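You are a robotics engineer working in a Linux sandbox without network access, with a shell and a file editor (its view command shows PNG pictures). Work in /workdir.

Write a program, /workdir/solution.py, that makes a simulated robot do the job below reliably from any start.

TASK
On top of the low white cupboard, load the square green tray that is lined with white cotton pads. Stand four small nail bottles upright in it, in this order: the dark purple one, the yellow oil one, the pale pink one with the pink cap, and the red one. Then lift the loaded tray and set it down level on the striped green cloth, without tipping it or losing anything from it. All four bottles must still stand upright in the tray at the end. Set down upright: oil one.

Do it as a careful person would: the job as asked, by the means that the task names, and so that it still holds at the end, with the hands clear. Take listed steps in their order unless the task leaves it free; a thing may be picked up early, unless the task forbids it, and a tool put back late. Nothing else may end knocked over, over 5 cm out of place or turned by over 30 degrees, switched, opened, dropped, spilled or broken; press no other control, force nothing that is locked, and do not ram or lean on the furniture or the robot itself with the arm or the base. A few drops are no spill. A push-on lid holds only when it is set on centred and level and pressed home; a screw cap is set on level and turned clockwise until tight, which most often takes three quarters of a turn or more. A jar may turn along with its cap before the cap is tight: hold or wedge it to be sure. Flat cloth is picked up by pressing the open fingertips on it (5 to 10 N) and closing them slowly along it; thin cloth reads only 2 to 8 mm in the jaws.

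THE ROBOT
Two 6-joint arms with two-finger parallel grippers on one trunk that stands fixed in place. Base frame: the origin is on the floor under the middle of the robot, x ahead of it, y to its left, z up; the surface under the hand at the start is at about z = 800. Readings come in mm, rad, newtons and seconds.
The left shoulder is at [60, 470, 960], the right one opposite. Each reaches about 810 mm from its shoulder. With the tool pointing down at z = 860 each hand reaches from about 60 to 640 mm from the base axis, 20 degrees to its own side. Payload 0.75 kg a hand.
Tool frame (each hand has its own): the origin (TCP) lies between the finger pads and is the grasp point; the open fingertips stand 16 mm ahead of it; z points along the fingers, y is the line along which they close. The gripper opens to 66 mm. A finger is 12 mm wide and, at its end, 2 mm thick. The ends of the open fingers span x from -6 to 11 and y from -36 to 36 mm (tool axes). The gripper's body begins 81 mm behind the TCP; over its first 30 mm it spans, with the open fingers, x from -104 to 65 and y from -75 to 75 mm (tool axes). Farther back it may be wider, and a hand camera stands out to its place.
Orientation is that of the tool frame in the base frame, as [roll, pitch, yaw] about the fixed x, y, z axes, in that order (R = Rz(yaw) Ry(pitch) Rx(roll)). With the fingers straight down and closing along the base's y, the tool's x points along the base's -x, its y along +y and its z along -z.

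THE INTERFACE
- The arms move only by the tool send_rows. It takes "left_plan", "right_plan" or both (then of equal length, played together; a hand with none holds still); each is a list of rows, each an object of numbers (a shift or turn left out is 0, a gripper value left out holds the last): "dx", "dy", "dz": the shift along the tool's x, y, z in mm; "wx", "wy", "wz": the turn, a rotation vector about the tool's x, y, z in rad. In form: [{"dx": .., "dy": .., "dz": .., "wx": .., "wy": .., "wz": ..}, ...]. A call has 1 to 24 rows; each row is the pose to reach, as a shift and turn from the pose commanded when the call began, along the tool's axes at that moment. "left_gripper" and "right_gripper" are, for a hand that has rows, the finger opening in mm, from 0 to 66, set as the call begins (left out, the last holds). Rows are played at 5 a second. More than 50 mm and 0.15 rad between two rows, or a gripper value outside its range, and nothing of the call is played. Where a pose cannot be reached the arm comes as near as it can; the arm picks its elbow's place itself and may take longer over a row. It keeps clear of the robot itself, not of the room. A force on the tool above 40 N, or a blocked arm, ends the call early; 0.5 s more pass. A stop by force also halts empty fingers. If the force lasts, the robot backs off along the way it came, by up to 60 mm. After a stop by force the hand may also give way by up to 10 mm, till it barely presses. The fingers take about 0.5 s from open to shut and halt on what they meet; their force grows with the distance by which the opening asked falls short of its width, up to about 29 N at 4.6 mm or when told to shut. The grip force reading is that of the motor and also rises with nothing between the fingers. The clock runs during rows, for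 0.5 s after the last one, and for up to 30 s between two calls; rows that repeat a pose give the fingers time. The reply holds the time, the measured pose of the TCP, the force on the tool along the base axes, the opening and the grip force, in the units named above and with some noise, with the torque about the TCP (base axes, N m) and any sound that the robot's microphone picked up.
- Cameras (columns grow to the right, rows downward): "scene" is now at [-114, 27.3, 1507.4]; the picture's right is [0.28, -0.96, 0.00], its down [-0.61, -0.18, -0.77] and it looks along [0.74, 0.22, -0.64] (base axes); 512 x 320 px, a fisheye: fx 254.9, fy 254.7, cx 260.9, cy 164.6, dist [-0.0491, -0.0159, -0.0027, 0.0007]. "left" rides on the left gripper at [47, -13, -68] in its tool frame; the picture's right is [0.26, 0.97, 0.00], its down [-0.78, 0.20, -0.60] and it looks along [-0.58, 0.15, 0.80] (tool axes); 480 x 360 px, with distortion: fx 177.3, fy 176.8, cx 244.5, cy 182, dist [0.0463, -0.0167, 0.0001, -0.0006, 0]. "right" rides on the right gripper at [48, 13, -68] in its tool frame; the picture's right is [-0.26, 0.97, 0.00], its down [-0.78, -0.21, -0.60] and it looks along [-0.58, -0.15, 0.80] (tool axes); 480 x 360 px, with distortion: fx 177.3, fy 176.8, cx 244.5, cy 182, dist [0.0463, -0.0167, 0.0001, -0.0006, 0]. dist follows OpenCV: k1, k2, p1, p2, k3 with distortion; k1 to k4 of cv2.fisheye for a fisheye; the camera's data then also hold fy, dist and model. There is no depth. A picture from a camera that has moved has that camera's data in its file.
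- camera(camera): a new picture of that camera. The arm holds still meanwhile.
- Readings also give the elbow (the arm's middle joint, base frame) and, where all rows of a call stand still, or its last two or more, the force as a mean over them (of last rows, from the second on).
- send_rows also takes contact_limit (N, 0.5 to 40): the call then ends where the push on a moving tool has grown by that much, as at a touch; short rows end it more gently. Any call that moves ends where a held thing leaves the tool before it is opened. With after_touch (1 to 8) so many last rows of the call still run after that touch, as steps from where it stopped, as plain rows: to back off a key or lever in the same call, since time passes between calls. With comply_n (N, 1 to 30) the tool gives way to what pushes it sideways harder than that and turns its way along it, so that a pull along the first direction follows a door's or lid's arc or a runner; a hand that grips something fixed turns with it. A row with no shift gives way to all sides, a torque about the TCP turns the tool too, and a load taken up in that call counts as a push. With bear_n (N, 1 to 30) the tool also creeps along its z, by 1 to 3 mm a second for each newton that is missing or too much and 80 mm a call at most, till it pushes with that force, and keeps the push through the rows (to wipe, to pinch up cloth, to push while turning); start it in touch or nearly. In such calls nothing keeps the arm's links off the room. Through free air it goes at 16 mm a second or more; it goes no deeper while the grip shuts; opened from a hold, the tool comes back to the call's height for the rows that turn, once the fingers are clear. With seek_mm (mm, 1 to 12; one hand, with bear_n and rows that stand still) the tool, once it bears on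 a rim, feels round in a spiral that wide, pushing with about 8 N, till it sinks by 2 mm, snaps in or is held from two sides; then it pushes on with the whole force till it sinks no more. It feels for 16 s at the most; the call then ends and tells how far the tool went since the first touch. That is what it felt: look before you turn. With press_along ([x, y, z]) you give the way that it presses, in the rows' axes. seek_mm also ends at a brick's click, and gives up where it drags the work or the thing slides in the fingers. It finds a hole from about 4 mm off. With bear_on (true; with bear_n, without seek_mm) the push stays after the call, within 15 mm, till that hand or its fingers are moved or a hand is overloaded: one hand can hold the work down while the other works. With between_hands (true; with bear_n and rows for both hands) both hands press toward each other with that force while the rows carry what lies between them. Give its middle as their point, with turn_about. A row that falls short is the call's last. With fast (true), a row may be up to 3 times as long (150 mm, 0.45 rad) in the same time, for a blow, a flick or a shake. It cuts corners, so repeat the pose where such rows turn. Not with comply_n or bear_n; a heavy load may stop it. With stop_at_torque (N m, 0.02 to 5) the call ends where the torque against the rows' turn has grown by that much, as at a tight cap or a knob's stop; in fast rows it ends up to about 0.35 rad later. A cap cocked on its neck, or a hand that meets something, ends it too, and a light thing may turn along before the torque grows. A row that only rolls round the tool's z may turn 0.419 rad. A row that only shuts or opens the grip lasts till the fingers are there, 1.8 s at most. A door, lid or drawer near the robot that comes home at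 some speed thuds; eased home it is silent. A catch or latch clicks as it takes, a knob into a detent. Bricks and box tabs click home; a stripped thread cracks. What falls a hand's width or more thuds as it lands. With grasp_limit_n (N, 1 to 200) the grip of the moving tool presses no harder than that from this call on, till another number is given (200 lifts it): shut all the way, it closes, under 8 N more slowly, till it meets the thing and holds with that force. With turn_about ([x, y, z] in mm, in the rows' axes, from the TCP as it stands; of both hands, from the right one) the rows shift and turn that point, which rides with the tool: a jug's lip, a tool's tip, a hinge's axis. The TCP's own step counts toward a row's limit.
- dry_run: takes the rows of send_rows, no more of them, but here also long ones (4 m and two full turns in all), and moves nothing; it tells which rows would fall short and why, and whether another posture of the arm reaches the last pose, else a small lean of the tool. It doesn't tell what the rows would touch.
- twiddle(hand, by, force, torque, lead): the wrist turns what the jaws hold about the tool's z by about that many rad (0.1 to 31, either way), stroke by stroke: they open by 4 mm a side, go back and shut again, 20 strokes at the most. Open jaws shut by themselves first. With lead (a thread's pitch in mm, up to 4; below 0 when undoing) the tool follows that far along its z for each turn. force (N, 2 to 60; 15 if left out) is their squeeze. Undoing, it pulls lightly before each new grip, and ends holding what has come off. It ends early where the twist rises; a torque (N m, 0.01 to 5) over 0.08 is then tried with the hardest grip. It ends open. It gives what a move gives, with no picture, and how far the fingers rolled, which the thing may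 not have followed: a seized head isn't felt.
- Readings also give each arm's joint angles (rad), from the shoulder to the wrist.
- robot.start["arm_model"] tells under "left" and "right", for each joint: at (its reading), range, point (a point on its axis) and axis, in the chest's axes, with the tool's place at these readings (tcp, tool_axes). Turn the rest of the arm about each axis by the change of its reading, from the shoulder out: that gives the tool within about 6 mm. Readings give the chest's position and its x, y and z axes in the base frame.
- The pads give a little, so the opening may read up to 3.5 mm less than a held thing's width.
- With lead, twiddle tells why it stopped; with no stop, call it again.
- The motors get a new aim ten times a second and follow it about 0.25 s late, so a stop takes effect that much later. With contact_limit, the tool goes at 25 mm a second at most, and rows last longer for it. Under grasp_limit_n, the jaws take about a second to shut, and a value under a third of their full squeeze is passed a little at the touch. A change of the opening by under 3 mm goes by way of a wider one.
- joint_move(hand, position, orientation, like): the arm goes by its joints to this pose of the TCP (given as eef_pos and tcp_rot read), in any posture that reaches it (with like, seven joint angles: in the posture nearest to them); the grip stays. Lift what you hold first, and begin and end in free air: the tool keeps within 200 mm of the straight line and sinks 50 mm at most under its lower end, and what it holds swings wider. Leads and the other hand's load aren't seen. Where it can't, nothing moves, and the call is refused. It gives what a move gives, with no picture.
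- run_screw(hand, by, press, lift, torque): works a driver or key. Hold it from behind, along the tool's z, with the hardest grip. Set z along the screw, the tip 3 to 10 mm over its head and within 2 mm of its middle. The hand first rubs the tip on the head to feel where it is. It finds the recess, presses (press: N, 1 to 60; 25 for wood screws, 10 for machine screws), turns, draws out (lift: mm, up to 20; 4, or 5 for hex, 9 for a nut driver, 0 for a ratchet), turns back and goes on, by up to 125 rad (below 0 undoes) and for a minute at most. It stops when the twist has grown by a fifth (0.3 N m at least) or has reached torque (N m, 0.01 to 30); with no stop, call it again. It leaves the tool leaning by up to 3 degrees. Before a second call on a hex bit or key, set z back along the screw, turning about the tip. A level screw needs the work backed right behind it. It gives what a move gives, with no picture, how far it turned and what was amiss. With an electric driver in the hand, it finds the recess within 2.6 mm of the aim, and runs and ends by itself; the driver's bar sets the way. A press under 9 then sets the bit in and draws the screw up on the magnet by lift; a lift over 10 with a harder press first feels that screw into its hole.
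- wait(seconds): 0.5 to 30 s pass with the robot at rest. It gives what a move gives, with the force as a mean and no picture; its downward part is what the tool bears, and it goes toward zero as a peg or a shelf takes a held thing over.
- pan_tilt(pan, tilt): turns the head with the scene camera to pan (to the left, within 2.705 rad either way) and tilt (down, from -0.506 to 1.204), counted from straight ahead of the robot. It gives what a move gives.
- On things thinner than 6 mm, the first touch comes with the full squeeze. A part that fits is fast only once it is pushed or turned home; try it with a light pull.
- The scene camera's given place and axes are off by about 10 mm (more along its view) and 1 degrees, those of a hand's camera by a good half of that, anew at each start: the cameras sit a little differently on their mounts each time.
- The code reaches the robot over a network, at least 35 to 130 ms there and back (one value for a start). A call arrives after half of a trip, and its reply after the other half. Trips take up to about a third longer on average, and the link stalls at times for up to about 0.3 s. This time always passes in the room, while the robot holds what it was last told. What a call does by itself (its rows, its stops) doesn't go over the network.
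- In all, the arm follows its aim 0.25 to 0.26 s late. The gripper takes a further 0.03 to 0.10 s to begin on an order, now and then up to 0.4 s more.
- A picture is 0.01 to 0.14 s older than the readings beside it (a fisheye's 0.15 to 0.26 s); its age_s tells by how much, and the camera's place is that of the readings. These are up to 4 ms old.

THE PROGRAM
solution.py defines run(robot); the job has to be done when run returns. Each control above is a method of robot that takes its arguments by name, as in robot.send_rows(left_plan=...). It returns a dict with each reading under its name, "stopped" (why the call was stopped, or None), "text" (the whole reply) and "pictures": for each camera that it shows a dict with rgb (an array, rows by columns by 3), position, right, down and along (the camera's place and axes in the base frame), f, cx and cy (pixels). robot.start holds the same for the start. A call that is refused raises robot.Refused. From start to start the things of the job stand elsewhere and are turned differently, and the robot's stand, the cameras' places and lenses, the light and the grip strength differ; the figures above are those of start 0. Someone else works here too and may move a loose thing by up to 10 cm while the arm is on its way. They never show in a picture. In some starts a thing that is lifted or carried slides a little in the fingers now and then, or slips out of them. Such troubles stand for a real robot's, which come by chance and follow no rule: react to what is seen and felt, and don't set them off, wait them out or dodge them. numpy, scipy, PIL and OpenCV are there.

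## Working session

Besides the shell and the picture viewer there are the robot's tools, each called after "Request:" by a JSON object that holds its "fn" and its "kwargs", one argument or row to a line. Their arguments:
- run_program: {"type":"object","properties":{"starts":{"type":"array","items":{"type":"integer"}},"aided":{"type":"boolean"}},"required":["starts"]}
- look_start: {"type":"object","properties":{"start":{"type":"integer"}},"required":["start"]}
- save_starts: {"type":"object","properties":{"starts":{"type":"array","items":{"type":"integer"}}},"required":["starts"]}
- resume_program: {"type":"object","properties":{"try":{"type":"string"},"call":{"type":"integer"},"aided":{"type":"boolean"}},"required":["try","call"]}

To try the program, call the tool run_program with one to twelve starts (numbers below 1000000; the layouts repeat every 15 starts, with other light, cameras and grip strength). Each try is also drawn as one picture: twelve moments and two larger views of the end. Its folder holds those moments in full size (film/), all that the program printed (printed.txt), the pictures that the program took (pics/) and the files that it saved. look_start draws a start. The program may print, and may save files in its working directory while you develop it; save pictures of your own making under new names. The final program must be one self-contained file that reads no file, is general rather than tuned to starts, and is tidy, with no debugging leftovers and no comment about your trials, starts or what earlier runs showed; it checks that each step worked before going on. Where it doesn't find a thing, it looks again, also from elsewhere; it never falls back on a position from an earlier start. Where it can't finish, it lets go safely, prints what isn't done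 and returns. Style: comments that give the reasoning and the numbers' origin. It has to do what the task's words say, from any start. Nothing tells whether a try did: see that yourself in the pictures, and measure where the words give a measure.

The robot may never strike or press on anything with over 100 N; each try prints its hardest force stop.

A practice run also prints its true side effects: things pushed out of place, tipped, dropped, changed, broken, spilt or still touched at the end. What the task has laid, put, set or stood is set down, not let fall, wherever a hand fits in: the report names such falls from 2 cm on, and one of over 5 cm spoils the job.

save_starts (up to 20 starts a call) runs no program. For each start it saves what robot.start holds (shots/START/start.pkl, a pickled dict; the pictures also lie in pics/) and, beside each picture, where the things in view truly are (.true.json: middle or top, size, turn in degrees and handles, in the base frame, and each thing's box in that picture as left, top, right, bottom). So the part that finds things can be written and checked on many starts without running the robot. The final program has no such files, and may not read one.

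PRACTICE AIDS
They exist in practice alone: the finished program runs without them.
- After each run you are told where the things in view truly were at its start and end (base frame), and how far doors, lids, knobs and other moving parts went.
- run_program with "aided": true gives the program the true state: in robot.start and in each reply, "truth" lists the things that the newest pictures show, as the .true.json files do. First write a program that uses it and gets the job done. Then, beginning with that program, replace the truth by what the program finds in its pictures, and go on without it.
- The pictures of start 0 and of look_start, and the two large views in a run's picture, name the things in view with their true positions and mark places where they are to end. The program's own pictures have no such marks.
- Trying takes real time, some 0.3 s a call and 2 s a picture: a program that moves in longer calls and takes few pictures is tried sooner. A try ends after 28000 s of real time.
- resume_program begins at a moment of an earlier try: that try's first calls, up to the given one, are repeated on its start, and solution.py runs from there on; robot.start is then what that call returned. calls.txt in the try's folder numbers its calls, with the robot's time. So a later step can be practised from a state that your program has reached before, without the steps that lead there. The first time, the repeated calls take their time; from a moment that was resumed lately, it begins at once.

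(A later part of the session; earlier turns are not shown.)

Request:
{"fn": "run_program", "kwargs": {
  "starts": [1001,2002,3003,4004,5005,6006,7007,8008,9009,10010]
}}

```text
start 1001: the program ran to its end; ended at 326 s after 171 calls; force stops 0; side effects: none; picture: runs/029_start1001/film.png
truly, at the start (base frame, mm): plum polish bottle middle [545.0, -90.0, 823.0], turned -90.0 degrees; pad tray top [436.0, -75.0, 804.0], turned -1.0 degrees; cuticle oil bottle middle [545.0, 10.0, 823.0], turned -90.0 degrees; pink gel bottle middle [500.0, 100.0, 823.0], turned -90.0 degrees; red polish bottle middle [390.0, 110.0, 823.0], turned -90.0 degrees; cotton pad tray middle [436.0, -75.0, 806.0], turned -1.0 degrees; small terry cloth middle [427.0, -252.0, 803.0], its own corners [[328.0, -148.0, 803.0], [322.0, -346.0, 803.0], [521.0, -352.0, 803.0], [527.0, -155.0, 803.0]], 100% lying open; red polish brush middle [390.0, 110.0, 841.0], turned -90.0 degrees; spray bottle trigger middle [363.0, 310.0, 1025.0], turned to -0.0 degrees (shut 0.0, open 20.0); pink gel brush middle [500.0, 100.0, 841.0], turned -90.0 degrees; cotton pad middle [409.0, -101.0, 802.0], its own corners [[379.0, -124.0, 802.0], [429.0, -127.0, 802.0], [439.0, -77.0, 802.0], [389.0, -75.0, 802.0]], 100% lying open; cotton pad middle [410.0, -40.0, 802.0], its own corners [[382.0, -67.0, 802.0], [432.0, -64.0, 802.0], [437.0, -14.0, 802.0], [386.0, -17.0, 802.0]], 100% lying open; cotton pad middle [469.0, -101.0, 802.0], its own corners [[440.0, -127.0, 802.0], [491.0, -126.0, 802.0], [498.0, -76.0, 802.0], [447.0, -76.0, 802.0]], 100% lying open; spray bottle middle [400.0, 310.0, 935.0], turned 0.0 degrees; cuticle oil brush middle [545.0, 10.0, 841.0], turned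 -90.0 degrees; plum polish brush middle [545.0, -90.0, 841.0], turned -90.0 degrees
truly, at the end (base frame, mm): plum polish bottle middle [388.0, -269.0, 830.0], turned -85.0 degrees; pad tray top [427.0, -246.0, 809.0], turned 0.0 degrees; cuticle oil bottle middle [466.0, -263.0, 831.0], turned -90.0 degrees; pink gel bottle middle [460.0, -212.0, 830.0], turned -125.0 degrees; red polish bottle middle [396.0, -211.0, 831.0], turned -99.0 degrees; cotton pad tray middle [427.0, -246.0, 811.0], turned 0.0 degrees; small terry cloth middle [428.0, -252.0, 803.0], its own corners [[328.0, -149.0, 803.0], [323.0, -346.0, 803.0], [521.0, -352.0, 803.0], [526.0, -155.0, 803.0]], 100% lying open; plum polish brush middle [387.0, -269.0, 848.0], turned -85.0 degrees; red polish brush middle [396.0, -212.0, 848.0], turned -99.0 degrees; cuticle oil brush middle [466.0, -263.0, 848.0], turned -90.0 degrees; pink gel brush middle [460.0, -212.0, 848.0], turned -125.0 degrees; cotton pad middle [402.0, -288.0, 809.0], its own corners [[371.0, -307.0, 807.0], [420.0, -306.0, 805.0], [433.0, -270.0, 807.0], [386.0, -262.0, 807.0]], 97% lying open; spray bottle middle [400.0, 310.0, 935.0], turned 0.0 degrees; cotton pad middle [400.0, -215.0, 807.0], its own corners [[373.0, -242.0, 807.0], [423.0, -239.0, 807.0], [428.0, -188.0, 807.0], [377.0, -191.0, 807.0]], 100% lying open; cotton pad middle [461.0, -275.0, 807.0], its own corners [[433.0, -301.0, 807.0], [482.0, -299.0, 807.0], [489.0, -249.0, 807.0], [438.0, -251.0, 807.0]], 100% lying open; cotton pad middle [460.0, -213.0, 807.0], its own corners [[435.0, -242.0, 807.0], [485.0, -235.0, 807.0], [486.0, -184.0, 807.0], [435.0, -191.0, 807.0]], 100% lying open
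truly, parts that move: spray bottle trigger turns from 0 (shut) to 20 (open) degrees: -0 at the start, -0 to -0 on the way, -0 at the end; body lotion pump bottle pump slides from 0 (shut) to 13 (open) mm: -0 at the start, -0 to -0 on the way, -0 at the end
The four bottles stand in the tray, and the tray stands on the cloth.

start 2002: the program ran to its end; ended at 428 s after 225 calls; force stops 0; side effects: none; picture: runs/029_start2002/film.png
truly, at the start (base frame, mm): plum polish bottle middle [595.0, -140.0, 823.0], turned -90.0 degrees; pad tray top [477.0, -70.0, 804.0], turned 128.0 degrees; cuticle oil bottle middle [595.0, -40.0, 823.0], turned -90.0 degrees; pink gel bottle middle [550.0, 50.0, 823.0], turned -90.0 degrees; red polish bottle middle [440.0, 60.0, 823.0], turned -90.0 degrees; cotton pad tray middle [477.0, -70.0, 806.0], turned 128.0 degrees; small terry cloth middle [477.0, -302.0, 803.0], its own corners [[378.0, -198.0, 803.0], [372.0, -396.0, 803.0], [571.0, -402.0, 803.0], [577.0, -205.0, 803.0]], 100% lying open; spray bottle trigger middle [413.0, 260.0, 1025.0], turned to -0.0 degrees (shut 0.0, open 20.0); red polish brush middle [440.0, 60.0, 841.0], turned -90.0 degrees; cotton pad middle [429.0, -66.0, 802.0], its own corners [[468.0, -68.0, 802.0], [432.0, -33.0, 802.0], [391.0, -63.0, 802.0], [427.0, -99.0, 802.0]], 100% lying open; cotton pad middle [467.0, -112.0, 802.0], its own corners [[505.0, -117.0, 802.0], [471.0, -79.0, 802.0], [429.0, -108.0, 802.0], [463.0, -145.0, 802.0]], 100% lying open; spray bottle middle [450.0, 260.0, 935.0], turned 0.0 degrees; cotton pad middle [477.0, -28.0, 802.0], its own corners [[515.0, -34.0, 802.0], [483.0, 5.0, 802.0], [439.0, -21.0, 802.0], [471.0, -61.0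, 802.0]], 100% lying open; cotton pad middle [514.0, -75.0, 802.0], its own corners [[551.0, -83.0, 802.0], [522.0, -42.0, 802.0], [477.0, -66.0, 802.0], [506.0, -107.0, 802.0]], 100% lying open; pink gel brush middle [550.0, 50.0, 841.0], turned -90.0 degrees; plum polish brush middle [595.0, -140.0, 841.0], turned -90.0 degrees
truly, at the end (base frame, mm): plum polish bottle middle [459.0, -332.0, 830.0], turned -113.0 degrees; pad tray top [477.0, -294.0, 809.0], turned 90.0 degrees; cuticle oil bottle middle [505.0, -327.0, 830.0], turned -123.0 degrees; pink gel bottle middle [462.0, -254.0, 830.0], turned -127.0 degrees; red polish bottle middle [509.0, -260.0, 830.0], turned -137.0 degrees; cotton pad tray middle [477.0, -294.0, 811.0], turned 90.0 degrees; small terry cloth middle [478.0, -302.0, 803.0], its own corners [[378.0, -198.0, 803.0], [372.0, -396.0, 803.0], [571.0, -402.0, 803.0], [577.0, -205.0, 803.0]], 100% lying open; spray bottle trigger middle [413.0, 260.0, 1025.0], turned to -0.0 degrees (shut 0.0, open 20.0); plum polish brush middle [459.0, -332.0, 848.0], turned -113.0 degrees; pink gel brush middle [462.0, -254.0, 848.0], turned -127.0 degrees; cuticle oil brush middle [504.0, -327.0, 848.0], turned -123.0 degrees; red polish brush middle [509.0, -260.0, 848.0], turned -137.0 degrees; cotton pad middle [438.0, -319.0, 808.0], its own corners [[460.0, -348.0, 807.0], [465.0, -300.0, 807.0], [417.0, -289.0, 807.0], [414.0, -339.0, 807.0]], 100% lying open; spray bottle middle [450.0, 260.0, 935.0], turned 0.0 degrees; cotton pad middle [439.0, -259.0, 808.0], its own corners [[466.0, -287.0, 807.0], [463.0, -236.0, 807.0], [414.0, -232.0, 814.0], [415.0, -281.0, 807.0]], 100% lying open; cotton pad middle [494.0, -322.0, 808.0], its own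 corners [[515.0, -354.0, 807.0], [521.0, -304.0, 807.0], [472.0, -292.0, 808.0], [471.0, -341.0, 807.0]], 100% lying open
truly, parts that move: spray bottle trigger turns from 0 (shut) to 20 (open) degrees: -0 at the start, -0 to -0 on the way, -0 at the end; body lotion pump bottle pump slides from 0 (shut) to 13 (open) mm: -0 at the start, -0 to -0 on the way, -0 at the end
A step failed: the pink bottle has slipped out.
A step failed: the tray sags in the fingers.
The four bottles stand in the tray, and the tray stands on the cloth.

start 3003: the program ran to its end; ended at 350 s after 194 calls; force stops 0; side effects: none; picture: runs/029_start3003/film.png
truly, at the start (base frame, mm): plum polish bottle middle [545.0, -90.0, 823.0], turned -90.0 degrees; pad tray top [415.0, -26.0, 804.0], turned -54.0 degrees; cuticle oil bottle middle [545.0, 10.0, 823.0], turned -90.0 degrees; pink gel bottle middle [500.0, 100.0, 823.0], turned -90.0 degrees; red polish bottle middle [390.0, 110.0, 823.0], turned -90.0 degrees; cotton pad tray middle [415.0, -26.0, 806.0], turned -54.0 degrees; small terry cloth middle [427.0, -252.0, 803.0], its own corners [[328.0, -148.0, 803.0], [322.0, -346.0, 803.0], [521.0, -352.0, 803.0], [527.0, -155.0, 803.0]], 100% lying open; spray bottle trigger middle [363.0, 310.0, 1025.0], turned to -0.0 degrees (shut 0.0, open 20.0); red polish brush middle [390.0, 110.0, 841.0], turned -90.0 degrees; spray bottle middle [400.0, 310.0, 935.0], turned 0.0 degrees; cotton pad middle [414.0, -68.0, 802.0], its own corners [[376.0, -60.0, 802.0], [406.0, -100.0, 802.0], [451.0, -76.0, 802.0], [421.0, -36.0, 802.0]], 100% lying open; cotton pad middle [379.0, -20.0, 802.0], its own corners [[342.0, -10.0, 802.0], [369.0,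 -51.0, 802.0], [415.0, -30.0, 802.0], [387.0, 12.0, 802.0]], 100% lying open; pink gel brush middle [500.0, 100.0, 841.0], turned -90.0 degrees; plum polish brush middle [545.0, -90.0, 841.0], turned -90.0 degrees; cotton pad middle [462.0, -32.0, 802.0], its own corners [[424.0, -28.0, 802.0], [458.0, -65.0, 802.0], [500.0, -37.0, 802.0], [466.0, 0.0, 802.0]], 100% lying open; cotton pad middle [427.0, 16.0, 802.0], its own corners [[389.0, 22.0, 802.0], [421.0, -17.0, 802.0], [465.0, 10.0, 802.0], [433.0, 49.0, 802.0]], 100% lying open
truly, at the end (base frame, mm): plum polish bottle middle [421.0, -290.0, 831.0], turned -107.0 degrees; pad tray top [429.0, -249.0, 809.0], turned -79.0 degrees; cuticle oil bottle middle [469.0, -274.0, 830.0], turned -112.0 degrees; pink gel bottle middle [408.0, -214.0, 830.0], turned -112.0 degrees; red polish bottle middle [458.0, -210.0, 830.0], turned -122.0 degrees; cotton pad tray middle [429.0, -249.0, 811.0], turned -79.0 degrees; small terry cloth middle [427.0, -252.0, 803.0], its own corners [[328.0, -148.0, 803.0], [322.0, -346.0, 803.0], [521.0, -352.0, 803.0], [527.0, -155.0, 803.0]], 100% lying open; plum polish brush middle [421.0, -290.0, 848.0], turned -107.0 degrees; pink gel brush middle [408.0, -213.0, 848.0], turned -112.0 degrees; cuticle oil brush middle [469.0, -274.0, 848.0], turned -112.0 degrees; red polish brush middle [457.0, -210.0, 848.0], turned -122.0 degrees; spray bottle middle [400.0, 310.0, 935.0], turned 0.0 degrees; cotton pad middle [407.0, -287.0, 807.0], its own corners [[377.0, -263.0, 807.0], [387.0, -313.0, 807.0], [437.0, -310.0, 807.0], [428.0, -261.0, 807.0]], 100% lying open; cotton pad middle [397.0, -228.0, 807.0], its own corners [[368.0, -203.0, 807.0], [375.0, -253.0, 807.0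], [426.0, -253.0, 807.0], [418.0, -203.0, 807.0]], 100% lying open; cotton pad middle [467.0, -276.0, 807.0], its own corners [[434.0, -256.0, 807.0], [449.0, -304.0, 807.0], [500.0, -296.0, 807.0], [484.0, -247.0, 807.0]], 100% lying open; cotton pad middle [456.0, -217.0, 807.0], its own corners [[425.0, -195.0, 807.0], [437.0, -244.0, 807.0], [488.0, -239.0, 807.0], [475.0, -190.0, 807.0]], 100% lying open
truly, parts that move: spray bottle trigger turns from 0 (shut) to 20 (open) degrees: -0 at the start, -0 to -0 on the way, -0 at the end; body lotion pump bottle pump slides from 0 (shut) to 13 (open) mm: -0 at the start, -0 to -0 on the way, -0 at the end
The four bottles stand in the tray, and the tray stands on the cloth.

start 4004: the program ran to its end; ended at 324 s after 176 calls; force stops 0; side effects: none; picture: runs/029_start4004/film.png
truly, at the start (base frame, mm): plum polish bottle middle [495.0, -190.0, 823.0], turned -90.0 degrees; pad tray top [369.0, -166.0, 804.0], turned 3.0 degrees; cuticle oil bottle middle [495.0, -90.0, 823.0], turned -90.0 degrees; pink gel bottle middle [450.0, 0.0, 823.0], turned -90.0 degrees; red polish bottle middle [340.0, 10.0, 823.0], turned -90.0 degrees; cotton pad tray middle [369.0, -166.0, 806.0], turned 3.0 degrees; small terry cloth middle [377.0, -352.0, 803.0], its own corners [[278.0, -248.0, 803.0], [272.0, -446.0, 803.0], [471.0, -452.0, 803.0], [477.0, -255.0, 803.0]], 100% lying open; spray bottle trigger middle [313.0, 210.0, 1025.0], turned to -0.0 degrees (shut 0.0, open 20.0); red polish brush middle [340.0, 10.0, 841.0], turned -90.0 degrees; spray bottle middle [350.0, 210.0, 935.0], turned 0.0 degrees; pink gel brush middle [450.0, 0.0, 841.0], turned -90.0 degrees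; lid middle [570.0, 90.0, 927.0], turned -90.0 degrees; cuticle oil brush middle [495.0, -90.0, 841.0], turned -90.0 degrees; cotton pad middle [340.0, -133.0, 802.0], its own corners [[315.0, -162.0, 802.0], [365.0, -156.0, 802.0], [366.0, -105.0, 802.0], [316.0, -111.0, 802.0]], 100% lying open; cotton pad middle [400.0, -130.0, 802.0], its own corners [[376.0, -160.0, 802.0], [425.0, -151.0, 802.0], [424.0, -100.0, 802.0], [374.0, -109.0, 802.0]], 100% lying open; body lotion pump bottle pump middle [570.0, 220.0, 998.0], slid to -0.0 (shut 0.0, open 13.0)
truly, at the end (base frame, mm): plum polish bottle middle [340.0, -364.0, 830.0], turned -78.0 degrees; pad tray top [377.0, -345.0, 809.0], turned 1.0 degrees; cuticle oil bottle middle [346.0, -313.0, 830.0], turned -82.0 degrees; pink gel bottle middle [417.0, -362.0, 830.0], turned -101.0 degrees; red polish bottle middle [408.0, -311.0, 830.0], turned -92.0 degrees; cotton pad tray middle [377.0, -345.0, 811.0], turned 1.0 degrees; small terry cloth middle [377.0, -352.0, 803.0], its own corners [[278.0, -248.0, 803.0], [272.0, -446.0, 803.0], [471.0, -452.0, 803.0], [477.0, -255.0, 803.0]], 100% lying open; spray bottle trigger middle [313.0, 210.0, 1025.0], turned to -0.0 degrees (shut 0.0, open 20.0); plum polish brush middle [340.0, -364.0, 848.0], turned -78.0 degrees; spray bottle middle [350.0, 210.0, 935.0], turned 0.0 degrees; cuticle oil brush middle [346.0, -313.0, 848.0], turned -82.0 degrees; pink gel brush middle [417.0, -362.0, 848.0], turned -101.0 degrees; red polish brush middle [408.0, -311.0, 848.0], turned -92.0 degrees; cotton pad middle [351.0, -372.0, 807.0], its own corners [[322.0, -396.0, 807.0], [372.0, -397.0, 807.0], [380.0, -347.0, 807.0], [330.0, -346.0, 807.0]], 100% lying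 open; cotton pad middle [350.0, -311.0, 807.0], its own corners [[323.0, -339.0, 807.0], [373.0, -335.0, 807.0], [376.0, -284.0, 807.0], [326.0, -288.0, 807.0]], 100% lying open; body lotion pump bottle pump middle [570.0, 220.0, 998.0], slid to -0.0 (shut 0.0, open 13.0)
truly, parts that move: spray bottle trigger turns from 0 (shut) to 20 (open) degrees: -0 at the start, -0 to -0 on the way, -0 at the end; body lotion pump bottle pump slides from 0 (shut) to 13 (open) mm: -0 at the start, -0 to -0 on the way, -0 at the end
The four bottles stand in the tray, and the tray stands on the cloth.

start 5005: the program ran to its end; ended at 316 s after 172 calls; force stops 0; side effects: none; picture: runs/029_start5005/film.png
truly, at the start (base frame, mm): pad tray top [434.0, -56.0, 804.0], turned 168.0 degrees; cuticle oil bottle middle [545.0, 10.0, 823.0], turned -90.0 degrees; pink gel bottle middle [500.0, 100.0, 823.0], turned -90.0 degrees; red polish bottle middle [390.0, 110.0, 823.0], turned -90.0 degrees; cotton pad tray middle [434.0, -56.0, 806.0], turned 168.0 degrees; small terry cloth middle [427.0, -252.0, 803.0], its own corners [[328.0, -148.0, 803.0], [322.0, -346.0, 803.0], [521.0, -352.0, 803.0], [527.0, -155.0, 803.0]], 100% lying open; red polish brush middle [390.0, 110.0, 841.0], turned -90.0 degrees; spray bottle trigger middle [363.0, 310.0, 1025.0], turned to -0.0 degrees (shut 0.0, open 20.0); pink gel brush middle [500.0, 100.0, 841.0], turned -90.0 degrees; spray bottle middle [400.0, 310.0, 935.0], turned 0.0 degrees; cotton pad middle [395.0, -83.0, 802.0], its own corners [[426.0, -60.0, 802.0], [376.0, -56.0, 802.0], [364.0, -105.0, 802.0], [414.0, -110.0, 802.0]], 100% lying open; cotton pad middle [453.0, -95.0, 802.0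], its own corners [[485.0, -75.0, 802.0], [435.0, -67.0, 802.0], [421.0, -116.0, 802.0], [471.0, -123.0, 802.0]], 100% lying open; cotton pad middle [407.0, -24.0, 802.0], its own corners [[440.0, -5.0, 802.0], [391.0, 5.0, 802.0], [374.0, -43.0, 802.0], [423.0, -53.0, 802.0]], 100% lying open; cuticle oil brush middle [545.0, 10.0, 841.0], turned -90.0 degrees; cotton pad middle [465.0, -36.0, 802.0], its own corners [[500.0, -19.0, 802.0], [451.0, -6.0, 802.0], [431.0, -53.0, 802.0], [480.0, -66.0, 802.0]], 100% lying open; lid middle [620.0, 190.0, 927.0], turned -90.0 degrees
truly, at the end (base frame, mm): plum polish bottle middle [465.0, -264.0, 830.0], turned -77.0 degrees; pad tray top [429.0, -243.0, 809.0], turned -179.0 degrees; cuticle oil bottle middle [461.0, -214.0, 830.0], turned -61.0 degrees; pink gel bottle middle [389.0, -257.0, 830.0], turned -79.0 degrees; red polish bottle middle [397.0, -202.0, 830.0], turned -85.0 degrees; cotton pad tray middle [429.0, -243.0, 811.0], turned -179.0 degrees; small terry cloth middle [428.0, -252.0, 803.0], its own corners [[328.0, -148.0, 803.0], [323.0, -346.0, 803.0], [521.0, -352.0, 803.0], [527.0, -155.0, 803.0]], 100% lying open; pink gel brush middle [389.0, -257.0, 848.0], turned -79.0 degrees; red polish brush middle [397.0, -202.0, 848.0], turned -85.0 degrees; plum polish brush middle [465.0, -264.0, 848.0], turned -77.0 degrees; cuticle oil brush middle [461.0, -214.0, 848.0], turned -61.0 degrees; cotton pad middle [393.0, -280.0, 807.0], its own corners [[419.0, -251.0, 807.0], [368.0, -258.0, 807.0], [367.0, -307.0, 807.0], [417.0, -302.0, 807.0]], 100% lying open; spray bottle middle [400.0, 310.0, 935.0], turned 0.0 degrees; cotton pad middle [394.0, -221.0, 807.0], its own corners [[422.0,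 -195.0, 807.0], [372.0, -196.0, 807.0], [366.0, -246.0, 807.0], [415.0, -246.0, 807.0]], 100% lying open; cotton pad middle [456.0, -281.0, 807.0], its own corners [[482.0, -254.0, 807.0], [434.0, -257.0, 807.0], [430.0, -305.0, 807.0], [479.0, -304.0, 807.0]], 100% lying open; cotton pad middle [453.0, -223.0, 807.0], its own corners [[484.0, -199.0, 807.0], [433.0, -196.0, 807.0], [423.0, -246.0, 807.0], [473.0, -249.0, 807.0]], 100% lying open
truly, parts that move: spray bottle trigger turns from 0 (shut) to 20 (open) degrees: -0 at the start, -0 to -0 on the way, -0 at the end; body lotion pump bottle pump slides from 0 (shut) to 13 (open) mm: -0 at the start, -0 to -0 on the way, -0 at the end
The four bottles stand in the tray, and the tray stands on the cloth.

start 6006: the program ran to its end; ended at 343 s after 181 calls; force stops 0; side effects: none; picture: runs/029_start6006/film.png
truly, at the start (base frame, mm): pad tray top [431.0, -58.0, 804.0], turned 68.0 degrees; pink gel bottle middle [500.0, 100.0, 823.0], turned -90.0 degrees; red polish bottle middle [390.0, 110.0, 823.0], turned -90.0 degrees; cotton pad tray middle [431.0, -58.0, 806.0], turned 68.0 degrees; small terry cloth middle [427.0, -252.0, 803.0], its own corners [[328.0, -148.0, 803.0], [322.0, -346.0, 803.0], [521.0, -352.0, 803.0], [527.0, -155.0, 803.0]], 100% lying open; red polish brush middle [390.0, 110.0, 841.0], turned -90.0 degrees; spray bottle trigger middle [363.0, 310.0, 1025.0], turned to -0.0 degrees (shut 0.0, open 20.0); pink gel brush middle [500.0, 100.0, 841.0], turned -90.0 degrees; spray bottle middle [400.0, 310.0, 935.0], turned 0.0 degrees; cotton pad middle [411.0, -15.0, 802.0], its own corners [[428.0, -49.0, 802.0], [441.0, -1.0, 802.0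], [394.0, 19.0, 802.0], [381.0, -29.0, 802.0]], 100% lying open; plum polish brush middle [545.0, -90.0, 841.0], turned -90.0 degrees; cotton pad middle [445.0, -92.0, 802.0], its own corners [[457.0, -129.0, 802.0], [477.0, -83.0, 802.0], [434.0, -56.0, 802.0], [414.0, -102.0, 802.0]], 100% lying open; cotton pad middle [389.0, -70.0, 802.0], its own corners [[404.0, -106.0, 802.0], [420.0, -58.0, 802.0], [374.0, -35.0, 802.0], [359.0, -83.0, 802.0]], 100% lying open; cotton pad middle [467.0, -37.0, 802.0], its own corners [[481.0, -73.0, 802.0], [499.0, -26.0, 802.0], [454.0, -1.0, 802.0], [436.0, -48.0, 802.0]], 100% lying open; lid middle [620.0, 190.0, 927.0], turned -90.0 degrees; hand cream tube middle [620.0, -50.0, 865.0], turned 90.0 degrees
truly, at the end (base frame, mm): plum polish bottle middle [460.0, -268.0, 830.0], turned -62.0 degrees; pad tray top [422.0, -251.0, 809.0], turned 90.0 degrees; cuticle oil bottle middle [457.0, -217.0, 830.0], turned -67.0 degrees; pink gel bottle middle [384.0, -266.0, 830.0], turned -69.0 degrees; red polish bottle middle [392.0, -215.0, 830.0], turned -76.0 degrees; cotton pad tray middle [422.0, -251.0, 811.0], turned 90.0 degrees; small terry cloth middle [427.0, -252.0, 803.0], its own corners [[328.0, -148.0, 803.0], [322.0, -345.0, 803.0], [521.0, -352.0, 803.0], [527.0, -155.0, 803.0]], 100% lying open; spray bottle trigger middle [363.0, 310.0, 1025.0], turned to -0.0 degrees (shut 0.0, open 20.0); pink gel brush middle [384.0, -266.0, 848.0], turned -69.0 degrees; red polish brush middle [392.0, -215.0, 848.0], turned -76.0 degrees; plum polish brush middle [460.0, -268.0, 848.0], turned -62.0 degrees; cuticle oil brush middle [457.0, -217.0, 848.0], turned -67.0 degrees; cotton pad middle [388.0, -278.0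, 807.0], its own corners [[415.0, -305.0, 807.0], [411.0, -255.0, 807.0], [361.0, -251.0, 807.0], [364.0, -302.0, 807.0]], 100% lying open; spray bottle middle [400.0, 310.0, 935.0], turned 0.0 degrees; cotton pad middle [387.0, -218.0, 807.0], its own corners [[416.0, -244.0, 807.0], [410.0, -194.0, 807.0], [359.0, -193.0, 807.0], [365.0, -243.0, 807.0]], 100% lying open; cotton pad middle [448.0, -277.0, 807.0], its own corners [[472.0, -307.0, 807.0], [474.0, -257.0, 807.0], [424.0, -248.0, 807.0], [422.0, -298.0, 807.0]], 100% lying open
truly, parts that move: spray bottle trigger turns from 0 (shut) to 20 (open) degrees: -0 at the start, -0 to -0 on the way, -0 at the end; body lotion pump bottle pump slides from 0 (shut) to 13 (open) mm: -0 at the start, -0 to -0 on the way, -0 at the end
The four bottles stand in the tray, and the tray stands on the cloth.

start 7007: the program ran to its end; ended at 422 s after 220 calls; force stops 0; side effects: none; picture: runs/029_start7007/film.png
truly, at the start (base frame, mm): plum polish bottle middle [545.0, -90.0, 823.0], turned -90.0 degrees; pad tray top [411.0, -8.0, 804.0], turned -90.0 degrees; cuticle oil bottle middle [545.0, 10.0, 823.0], turned -90.0 degrees; pink gel bottle middle [500.0, 100.0, 823.0], turned -90.0 degrees; red polish bottle middle [390.0, 110.0, 823.0], turned -90.0 degrees; cotton pad tray middle [411.0, -8.0, 806.0], turned -90.0 degrees; small terry cloth middle [427.0, -252.0, 803.0], its own corners [[328.0, -148.0, 803.0], [322.0, -346.0, 803.0], [521.0, -352.0, 803.0], [527.0, -155.0, 803.0]], 100% lying open; spray bottle trigger middle [363.0, 310.0, 1025.0], turned to -0.0 degrees (shut 0.0, open 20.0); red polish brush middle [390.0, 110.0, 841.0], turned -90.0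 degrees; spray bottle middle [400.0, 310.0, 935.0], turned 0.0 degrees; pink gel brush middle [500.0, 100.0, 841.0], turned -90.0 degrees; cotton pad middle [385.0, 18.0, 802.0], its own corners [[361.0, 48.0, 802.0], [359.0, -2.0, 802.0], [409.0, -11.0, 802.0], [410.0, 39.0, 802.0]], 100% lying open; cotton pad middle [445.0, 19.0, 802.0], its own corners [[418.0, 46.0, 802.0], [422.0, -4.0, 802.0], [472.0, -8.0, 802.0], [469.0, 43.0, 802.0]], 100% lying open; cotton pad middle [386.0, -42.0, 802.0], its own corners [[360.0, -13.0, 802.0], [361.0, -64.0, 802.0], [411.0, -70.0, 802.0], [410.0, -19.0, 802.0]], 100% lying open; cuticle oil brush middle [545.0, 10.0, 841.0], turned -90.0 degrees; lid middle [620.0, 190.0, 927.0], turned -90.0 degrees
truly, at the end (base frame, mm): plum polish bottle middle [398.0, -208.0, 830.0], turned -75.0 degrees; pad tray top [421.0, -245.0, 809.0], turned -90.0 degrees; cuticle oil bottle middle [384.0, -260.0, 830.0], turned -81.0 degrees; pink gel bottle middle [462.0, -272.0, 830.0], turned -81.0 degrees; red polish bottle middle [459.0, -224.0, 830.0], turned -74.0 degrees; cotton pad tray middle [421.0, -245.0, 811.0], turned -90.0 degrees; small terry cloth middle [428.0, -252.0, 803.0], its own corners [[328.0, -148.0, 803.0], [322.0, -346.0, 803.0], [521.0, -352.0, 803.0], [527.0, -155.0, 803.0]], 100% lying open; spray bottle trigger middle [363.0, 310.0, 1025.0], turned to -0.0 degrees (shut 0.0, open 20.0); cuticle oil brush middle [384.0, -259.0, 848.0], turned -81.0 degrees; pink gel brush middle [462.0, -272.0, 848.0], turned -81.0 degrees; plum polish brush middle [398.0, -208.0, 848.0], turned -75.0 degrees; red polish brush middle [459.0, -224.0, 848.0], turned -74.0 degrees; spray bottle middle [400.0, 310.0, 935.0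], turned 0.0 degrees; cotton pad middle [400.0, -284.0, 808.0], its own corners [[369.0, -263.0, 807.0], [382.0, -308.0, 807.0], [432.0, -303.0, 807.0], [417.0, -257.0, 810.0]], 100% lying open; cotton pad middle [454.0, -291.0, 812.0], its own corners [[427.0, -267.0, 807.0], [431.0, -307.0, 807.0], [482.0, -306.0, 807.0], [477.0, -275.0, 807.0]], 83% lying open; cotton pad middle [399.0, -230.0, 808.0], its own corners [[379.0, -199.0, 807.0], [371.0, -244.0, 809.0], [417.0, -263.0, 807.0], [427.0, -214.0, 807.0]], 100% lying open
truly, parts that move: spray bottle trigger turns from 0 (shut) to 20 (open) degrees: -0 at the start, -0 to -0 on the way, -0 at the end; body lotion pump bottle pump slides from 0 (shut) to 13 (open) mm: -0 at the start, -0 to -0 on the way, -0 at the end
A step failed: the tray sags in the fingers.
The four bottles stand in the tray, and the tray stands on the cloth.

start 8008: the program ran to its end; ended at 323 s after 176 calls; force stops 0; side effects: none; picture: runs/029_start8008/film.png
truly, at the start (base frame, mm): plum polish bottle middle [495.0, -90.0, 823.0], turned -90.0 degrees; pad tray top [356.0, -25.0, 804.0], turned -178.0 degrees; cuticle oil bottle middle [495.0, 10.0, 823.0], turned -90.0 degrees; pink gel bottle middle [450.0, 100.0, 823.0], turned -90.0 degrees; red polish bottle middle [340.0, 110.0, 823.0], turned -90.0 degrees; cotton pad tray middle [356.0, -25.0, 806.0], turned -178.0 degrees; small terry cloth middle [377.0, -252.0, 803.0], its own corners [[278.0, -148.0, 803.0], [272.0, -346.0, 803.0], [471.0, -352.0, 803.0], [477.0, -155.0, 803.0]], 100% lying open; spray bottle trigger middle [313.0, 310.0, 1025.0], turned to -0.0 degrees (shut 0.0, open 20.0); red polish brush middle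 [340.0, 110.0, 841.0], turned -90.0 degrees; spray bottle middle [350.0, 310.0, 935.0], turned 0.0 degrees; pink gel brush middle [450.0, 100.0, 841.0], turned -90.0 degrees; cotton pad middle [322.0, 0.0, 802.0], its own corners [[350.0, 26.0, 802.0], [299.0, 24.0, 802.0], [294.0, -26.0, 802.0], [345.0, -24.0, 802.0]], 100% lying open; lid middle [570.0, 190.0, 927.0], turned -90.0 degrees; cotton pad middle [382.0, 2.0, 802.0], its own corners [[411.0, 27.0, 802.0], [361.0, 27.0, 802.0], [353.0, -23.0, 802.0], [403.0, -23.0, 802.0]], 100% lying open; cuticle oil brush middle [495.0, 10.0, 841.0], turned -90.0 degrees; cotton pad middle [324.0, -61.0, 802.0], its own corners [[349.0, -31.0, 802.0], [299.0, -39.0, 802.0], [299.0, -89.0, 802.0], [349.0, -82.0, 802.0]], 100% lying open
truly, at the end (base frame, mm): plum polish bottle middle [342.0, -262.0, 830.0], turned -72.0 degrees; pad tray top [379.0, -246.0, 809.0], turned -179.0 degrees; cuticle oil bottle middle [346.0, -212.0, 830.0], turned -78.0 degrees; pink gel bottle middle [421.0, -261.0, 830.0], turned -94.0 degrees; red polish bottle middle [411.0, -209.0, 830.0], turned -84.0 degrees; cotton pad tray middle [379.0, -246.0, 811.0], turned -179.0 degrees; small terry cloth middle [377.0, -252.0, 803.0], its own corners [[278.0, -148.0, 803.0], [272.0, -346.0, 803.0], [471.0, -352.0, 803.0], [477.0, -155.0, 803.0]], 100% lying open; spray bottle trigger middle [313.0, 310.0, 1025.0], turned to -0.0 degrees (shut 0.0, open 20.0); plum polish brush middle [342.0, -261.0, 848.0], turned -72.0 degrees; cuticle oil brush middle [346.0, -212.0, 848.0], turned -78.0 degrees; pink gel brush middle [421.0, -261.0, 848.0], turned -94.0 degrees; spray bottle middle [350.0, 310.0, 935.0], turned 0.0 degrees; red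 polish brush middle [411.0, -209.0, 848.0], turned -84.0 degrees; cotton pad middle [348.0, -282.0, 807.0], its own corners [[373.0, -253.0, 807.0], [323.0, -260.0, 807.0], [323.0, -310.0, 807.0], [373.0, -304.0, 807.0]], 100% lying open; cotton pad middle [346.0, -221.0, 807.0], its own corners [[374.0, -195.0, 807.0], [324.0, -196.0, 807.0], [318.0, -247.0, 807.0], [368.0, -245.0, 807.0]], 100% lying open; cotton pad middle [407.0, -281.0, 807.0], its own corners [[434.0, -254.0, 807.0], [385.0, -258.0, 807.0], [380.0, -307.0, 807.0], [430.0, -305.0, 807.0]], 100% lying open
truly, parts that move: spray bottle trigger turns from 0 (shut) to 20 (open) degrees: -0 at the start, -0 to -0 on the way, -0 at the end; body lotion pump bottle pump slides from 0 (shut) to 13 (open) mm: -0 at the start, -0 to -0 on the way, -0 at the end
The four bottles stand in the tray, and the tray stands on the cloth.

start 9009: the program ran to its end; ended at 407 s after 231 calls; force stops 0; side effects: none; picture: runs/029_start9009/film.png
truly, at the start (base frame, mm): plum polish bottle middle [495.0, -140.0, 823.0], turned -90.0 degrees; pad tray top [364.0, -69.0, 804.0], turned -74.0 degrees; cuticle oil bottle middle [495.0, -40.0, 823.0], turned -90.0 degrees; pink gel bottle middle [450.0, 50.0, 823.0], turned -90.0 degrees; red polish bottle middle [340.0, 60.0, 823.0], turned -90.0 degrees; cotton pad tray middle [364.0, -69.0, 806.0], turned -74.0 degrees; small terry cloth middle [377.0, -302.0, 803.0], its own corners [[278.0, -198.0, 803.0], [272.0, -396.0, 803.0], [471.0, -402.0, 803.0], [477.0, -205.0, 803.0]], 100% lying open; red polish brush middle [340.0, 60.0, 841.0], turned -90.0 degrees; spray bottle trigger middle [313.0, 260.0, 1025.0],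 turned to -0.0 degrees (shut 0.0, open 20.0); pink gel brush middle [450.0, 50.0, 841.0], turned -90.0 degrees; spray bottle middle [350.0, 260.0, 935.0], turned 0.0 degrees; lid middle [570.0, 140.0, 927.0], turned -90.0 degrees; plum polish brush middle [495.0, -140.0, 841.0], turned -90.0 degrees; cotton pad middle [390.0, -34.0, 802.0], its own corners [[356.0, -15.0, 802.0], [373.0, -63.0, 802.0], [423.0, -52.0, 802.0], [406.0, -5.0, 802.0]], 100% lying open; cuticle oil brush middle [495.0, -40.0, 841.0], turned -90.0 degrees; cotton pad middle [332.0, -51.0, 802.0], its own corners [[300.0, -29.0, 802.0], [312.0, -78.0, 802.0], [363.0, -73.0, 802.0], [351.0, -24.0, 802.0]], 100% lying open
truly, at the end (base frame, mm): plum polish bottle middle [343.0, -255.0, 830.0], turned -85.0 degrees; pad tray top [375.0, -287.0, 809.0], turned -90.0 degrees; cuticle oil bottle middle [338.0, -311.0, 830.0], turned -93.0 degrees; pink gel bottle middle [415.0, -304.0, 830.0], turned -105.0 degrees; red polish bottle middle [407.0, -254.0, 830.0], turned -84.0 degrees; cotton pad tray middle [375.0, -287.0, 811.0], turned -90.0 degrees; small terry cloth middle [378.0, -302.0, 803.0], its own corners [[278.0, -198.0, 803.0], [272.0, -396.0, 803.0], [471.0, -402.0, 803.0], [476.0, -204.0, 803.0]], 100% lying open; spray bottle trigger middle [313.0, 260.0, 1025.0], turned to -0.0 degrees (shut 0.0, open 20.0); cuticle oil brush middle [338.0, -311.0, 848.0], turned -93.0 degrees; plum polish brush middle [343.0, -255.0, 848.0], turned -85.0 degrees; spray bottle middle [350.0, 260.0, 935.0], turned 0.0 degrees; pink gel brush middle [415.0, -304.0, 848.0], turned -105.0 degrees; red polish brush middle [407.0, -254.0, 848.0], turned -84.0 degrees; cotton pad middle [349.0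, -326.0, 807.0], its own corners [[323.0, -300.0, 807.0], [327.0, -350.0, 807.0], [376.0, -349.0, 807.0], [371.0, -302.0, 807.0]], 100% lying open; cotton pad middle [348.0, -265.0, 807.0], its own corners [[324.0, -236.0, 807.0], [322.0, -286.0, 807.0], [372.0, -295.0, 807.0], [374.0, -244.0, 807.0]], 100% lying open; cotton pad middle [410.0, -322.0, 807.0], its own corners [[381.0, -297.0, 807.0], [387.0, -347.0, 807.0], [438.0, -348.0, 807.0], [432.0, -298.0, 807.0]], 100% lying open
truly, parts that move: spray bottle trigger turns from 0 (shut) to 20 (open) degrees: -0 at the start, -0 to -0 on the way, -0 at the end; body lotion pump bottle pump slides from 0 (shut) to 13 (open) mm: -0 at the start, -0 to -0 on the way, -0 at the end
A step failed: the right arm was stopped: stopped in row 10 (right hand): the held thing left the tool; the commanded pose is now the measured one.
A step failed: the right arm was stopped: stopped in row 10 (right hand): the held thing left the tool; the commanded pose is now the measured one.
The four bottles stand in the tray, and the tray stands on the cloth.

start 10010: the program ran to its end; ended at 597 s after 291 calls; force stops 0; side effects: red polish tipped; plum polish tipped; cuticle oil tipped; picture: runs/029_start10010/film.png
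truly, at the start (base frame, mm): plum polish bottle middle [545.0, -90.0, 823.0], turned -90.0 degrees; pad tray top [431.0, -25.0, 804.0], turned -107.0 degrees; cuticle oil bottle middle [545.0, 10.0, 823.0], turned -90.0 degrees; pink gel bottle middle [500.0, 100.0, 823.0], turned -90.0 degrees; red polish bottle middle [390.0, 110.0, 823.0], turned -90.0 degrees; cotton pad tray middle [431.0, -25.0, 806.0], turned -107.0 degrees; small terry cloth middle [427.0, -252.0, 803.0], its own corners [[328.0, -148.0, 803.0], [322.0, -346.0, 803.0], [521.0, -352.0, 803.0], [527.0, -155.0, 803.0]], 100% lying open; red polish brush middle [390.0, 110.0, 841.0], turned -90.0 degrees; spray bottle trigger middle [363.0, 310.0, 1025.0], turned to -0.0 degrees (shut 0.0, open 20.0); pink gel brush middle [500.0, 100.0, 841.0], turned -90.0 degrees; cotton pad middle [414.0, 8.0, 802.0], its own corners [[399.0, 43.0, 802.0], [383.0, -4.0, 802.0], [428.0, -27.0, 802.0], [444.0, 20.0, 802.0]], 100% lying open; cotton pad middle [397.0, -50.0, 802.0], its own corners [[380.0, -15.0, 802.0], [367.0, -63.0, 802.0], [413.0, -84.0, 802.0], [427.0, -35.0, 802.0]], 100% lying open; spray bottle middle [400.0, 310.0, 935.0], turned 0.0 degrees; cotton pad middle [455.0, -66.0, 802.0], its own corners [[435.0, -34.0, 802.0], [426.0, -83.0, 802.0], [475.0, -99.0, 802.0], [483.0, -49.0, 802.0]], 100% lying open; plum polish brush middle [545.0, -90.0, 841.0], turned -90.0 degrees; cuticle oil brush middle [545.0, 10.0, 841.0], turned -90.0 degrees
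truly, at the end (base frame, mm): plum polish bottle middle [484.0, -17.0, 817.0], turned -44.0 degrees; pad tray top [438.0, -19.0, 804.0], turned -106.0 degrees; cuticle oil bottle middle [494.0, 54.0, 821.0], turned -16.0 degrees; pink gel bottle middle [424.0, -228.0, 827.0], turned -101.0 degrees; red polish bottle middle [430.0, 38.0, 819.0], turned -36.0 degrees; cotton pad tray middle [438.0, -19.0, 806.0], turned -106.0 degrees; small terry cloth middle [427.0, -252.0, 803.0], its own corners [[328.0, -148.0, 803.0], [322.0, -346.0, 803.0], [521.0, -352.0, 803.0], [527.0, -155.0, 803.0]], 100% lying open; pink gel brush middle [424.0, -229.0, 845.0], turned -101.0 degrees; spray bottle middle [400.0, 310.0, 935.0], turned 0.0 degrees; red polish brush middle [437.0, 54.0, 822.0], turned -36.0 degrees; body lotion pump bottle pump middle [620.0, 320.0, 998.0], slid to -0.0 (shut 0.0, open 13.0); lid middle [620.0, 190.0, 927.0], turned -90.0 degrees; cotton pad middle [417.0, 0.0, 808.0], its own corners [[401.0, 32.0, 803.0], [387.0, -8.0, 802.0], [431.0, -33.0, 803.0], [445.0, 9.0, 802.0]], 100% lying open; cotton pad middle [403.0, -46.0, 802.0], its own corners [[382.0, -14.0, 802.0], [375.0, -64.0, 802.0], [424.0, -77.0, 802.0], [431.0, -28.0, 802.0]], 100% lying open; cotton pad middle [460.0, -63.0, 802.0], its own corners [[439.0, -31.0, 802.0], [432.0, -80.0, 802.0], [480.0, -95.0, 802.0], [487.0, -45.0, 802.0]], 100% lying open; cuticle oil brush middle [502.0, 68.0, 816.0], turned -16.0 degrees
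truly, parts that move: spray bottle trigger turns from 0 (shut) to 20 (open) degrees: -0 at the start, -0 to -0 on the way, -0 at the end; body lotion pump bottle pump slides from 0 (shut) to 13 (open) mm: -0 at the start, -0 to -0 on the way, -0 at the end
A step failed: the right arm was stopped: stopped in row 1 (right hand): the held thing left the tool; the commanded pose is now the measured one.
A step failed: the fallen red bottle cannot be got at.
A step failed: the fallen red bottle cannot be got at.
A step failed: the fallen purple bottle cannot be got at.
A step failed: the fallen oil bottle cannot be got at.
A step failed: the fallen red bottle cannot be got at.
A step failed: the fallen purple bottle cannot be got at.
A step failed: the fallen oil bottle cannot be got at.
A step failed: the fallen red bottle cannot be got at.
Not done: the purple bottle is not stood in the tray; the oil bottle is not stood in the tray; the pink bottle is not stood in the tray; the red bottle is not stood in the tray; the loaded tray is not set down on the cloth.
```

```bash
cd /workdir; ls runs | tail -15; wc -l solution.py
```

```text
025_start17
026_start17
027_start15
028_start22
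028_start23
029_start1001
029_start10010
029_start2002
029_start3003
029_start4004
029_start5005
029_start6006
029_start7007
029_start8008
029_start9009
1779 solution.py
```

```bash
cd /workdir; ls runs/029_start10010; cat runs/029_start10010/printed.txt; wc -l runs/029_start10010/calls.txt; ls runs/029_start10010/pics | wc -l
```

```text
calls.txt
film
film.png
pics
printed.txt
solution.py
A step failed: the right arm was stopped: stopped in row 1 (right hand): the held thing left the tool; the commanded pose is now the measured one.
A step failed: the fallen red bottle cannot be got at.
A step failed: the fallen red bottle cannot be got at.
A step failed: the fallen purple bottle cannot be got at.
A step failed: the fallen oil bottle cannot be got at.
A step failed: the fallen red bottle cannot be got at.
A step failed: the fallen purple bottle cannot be got at.
A step failed: the fallen oil bottle cannot be got at.
A step failed: the fallen red bottle cannot be got at.
Not done: the purple bottle is not stood in the tray; the oil bottle is not stood in the tray; the pink bottle is not stood in the tray; the red bottle is not stood in the tray; the loaded tray is not set down on the cloth.
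291 runs/029_start10010/calls.txt
236
```

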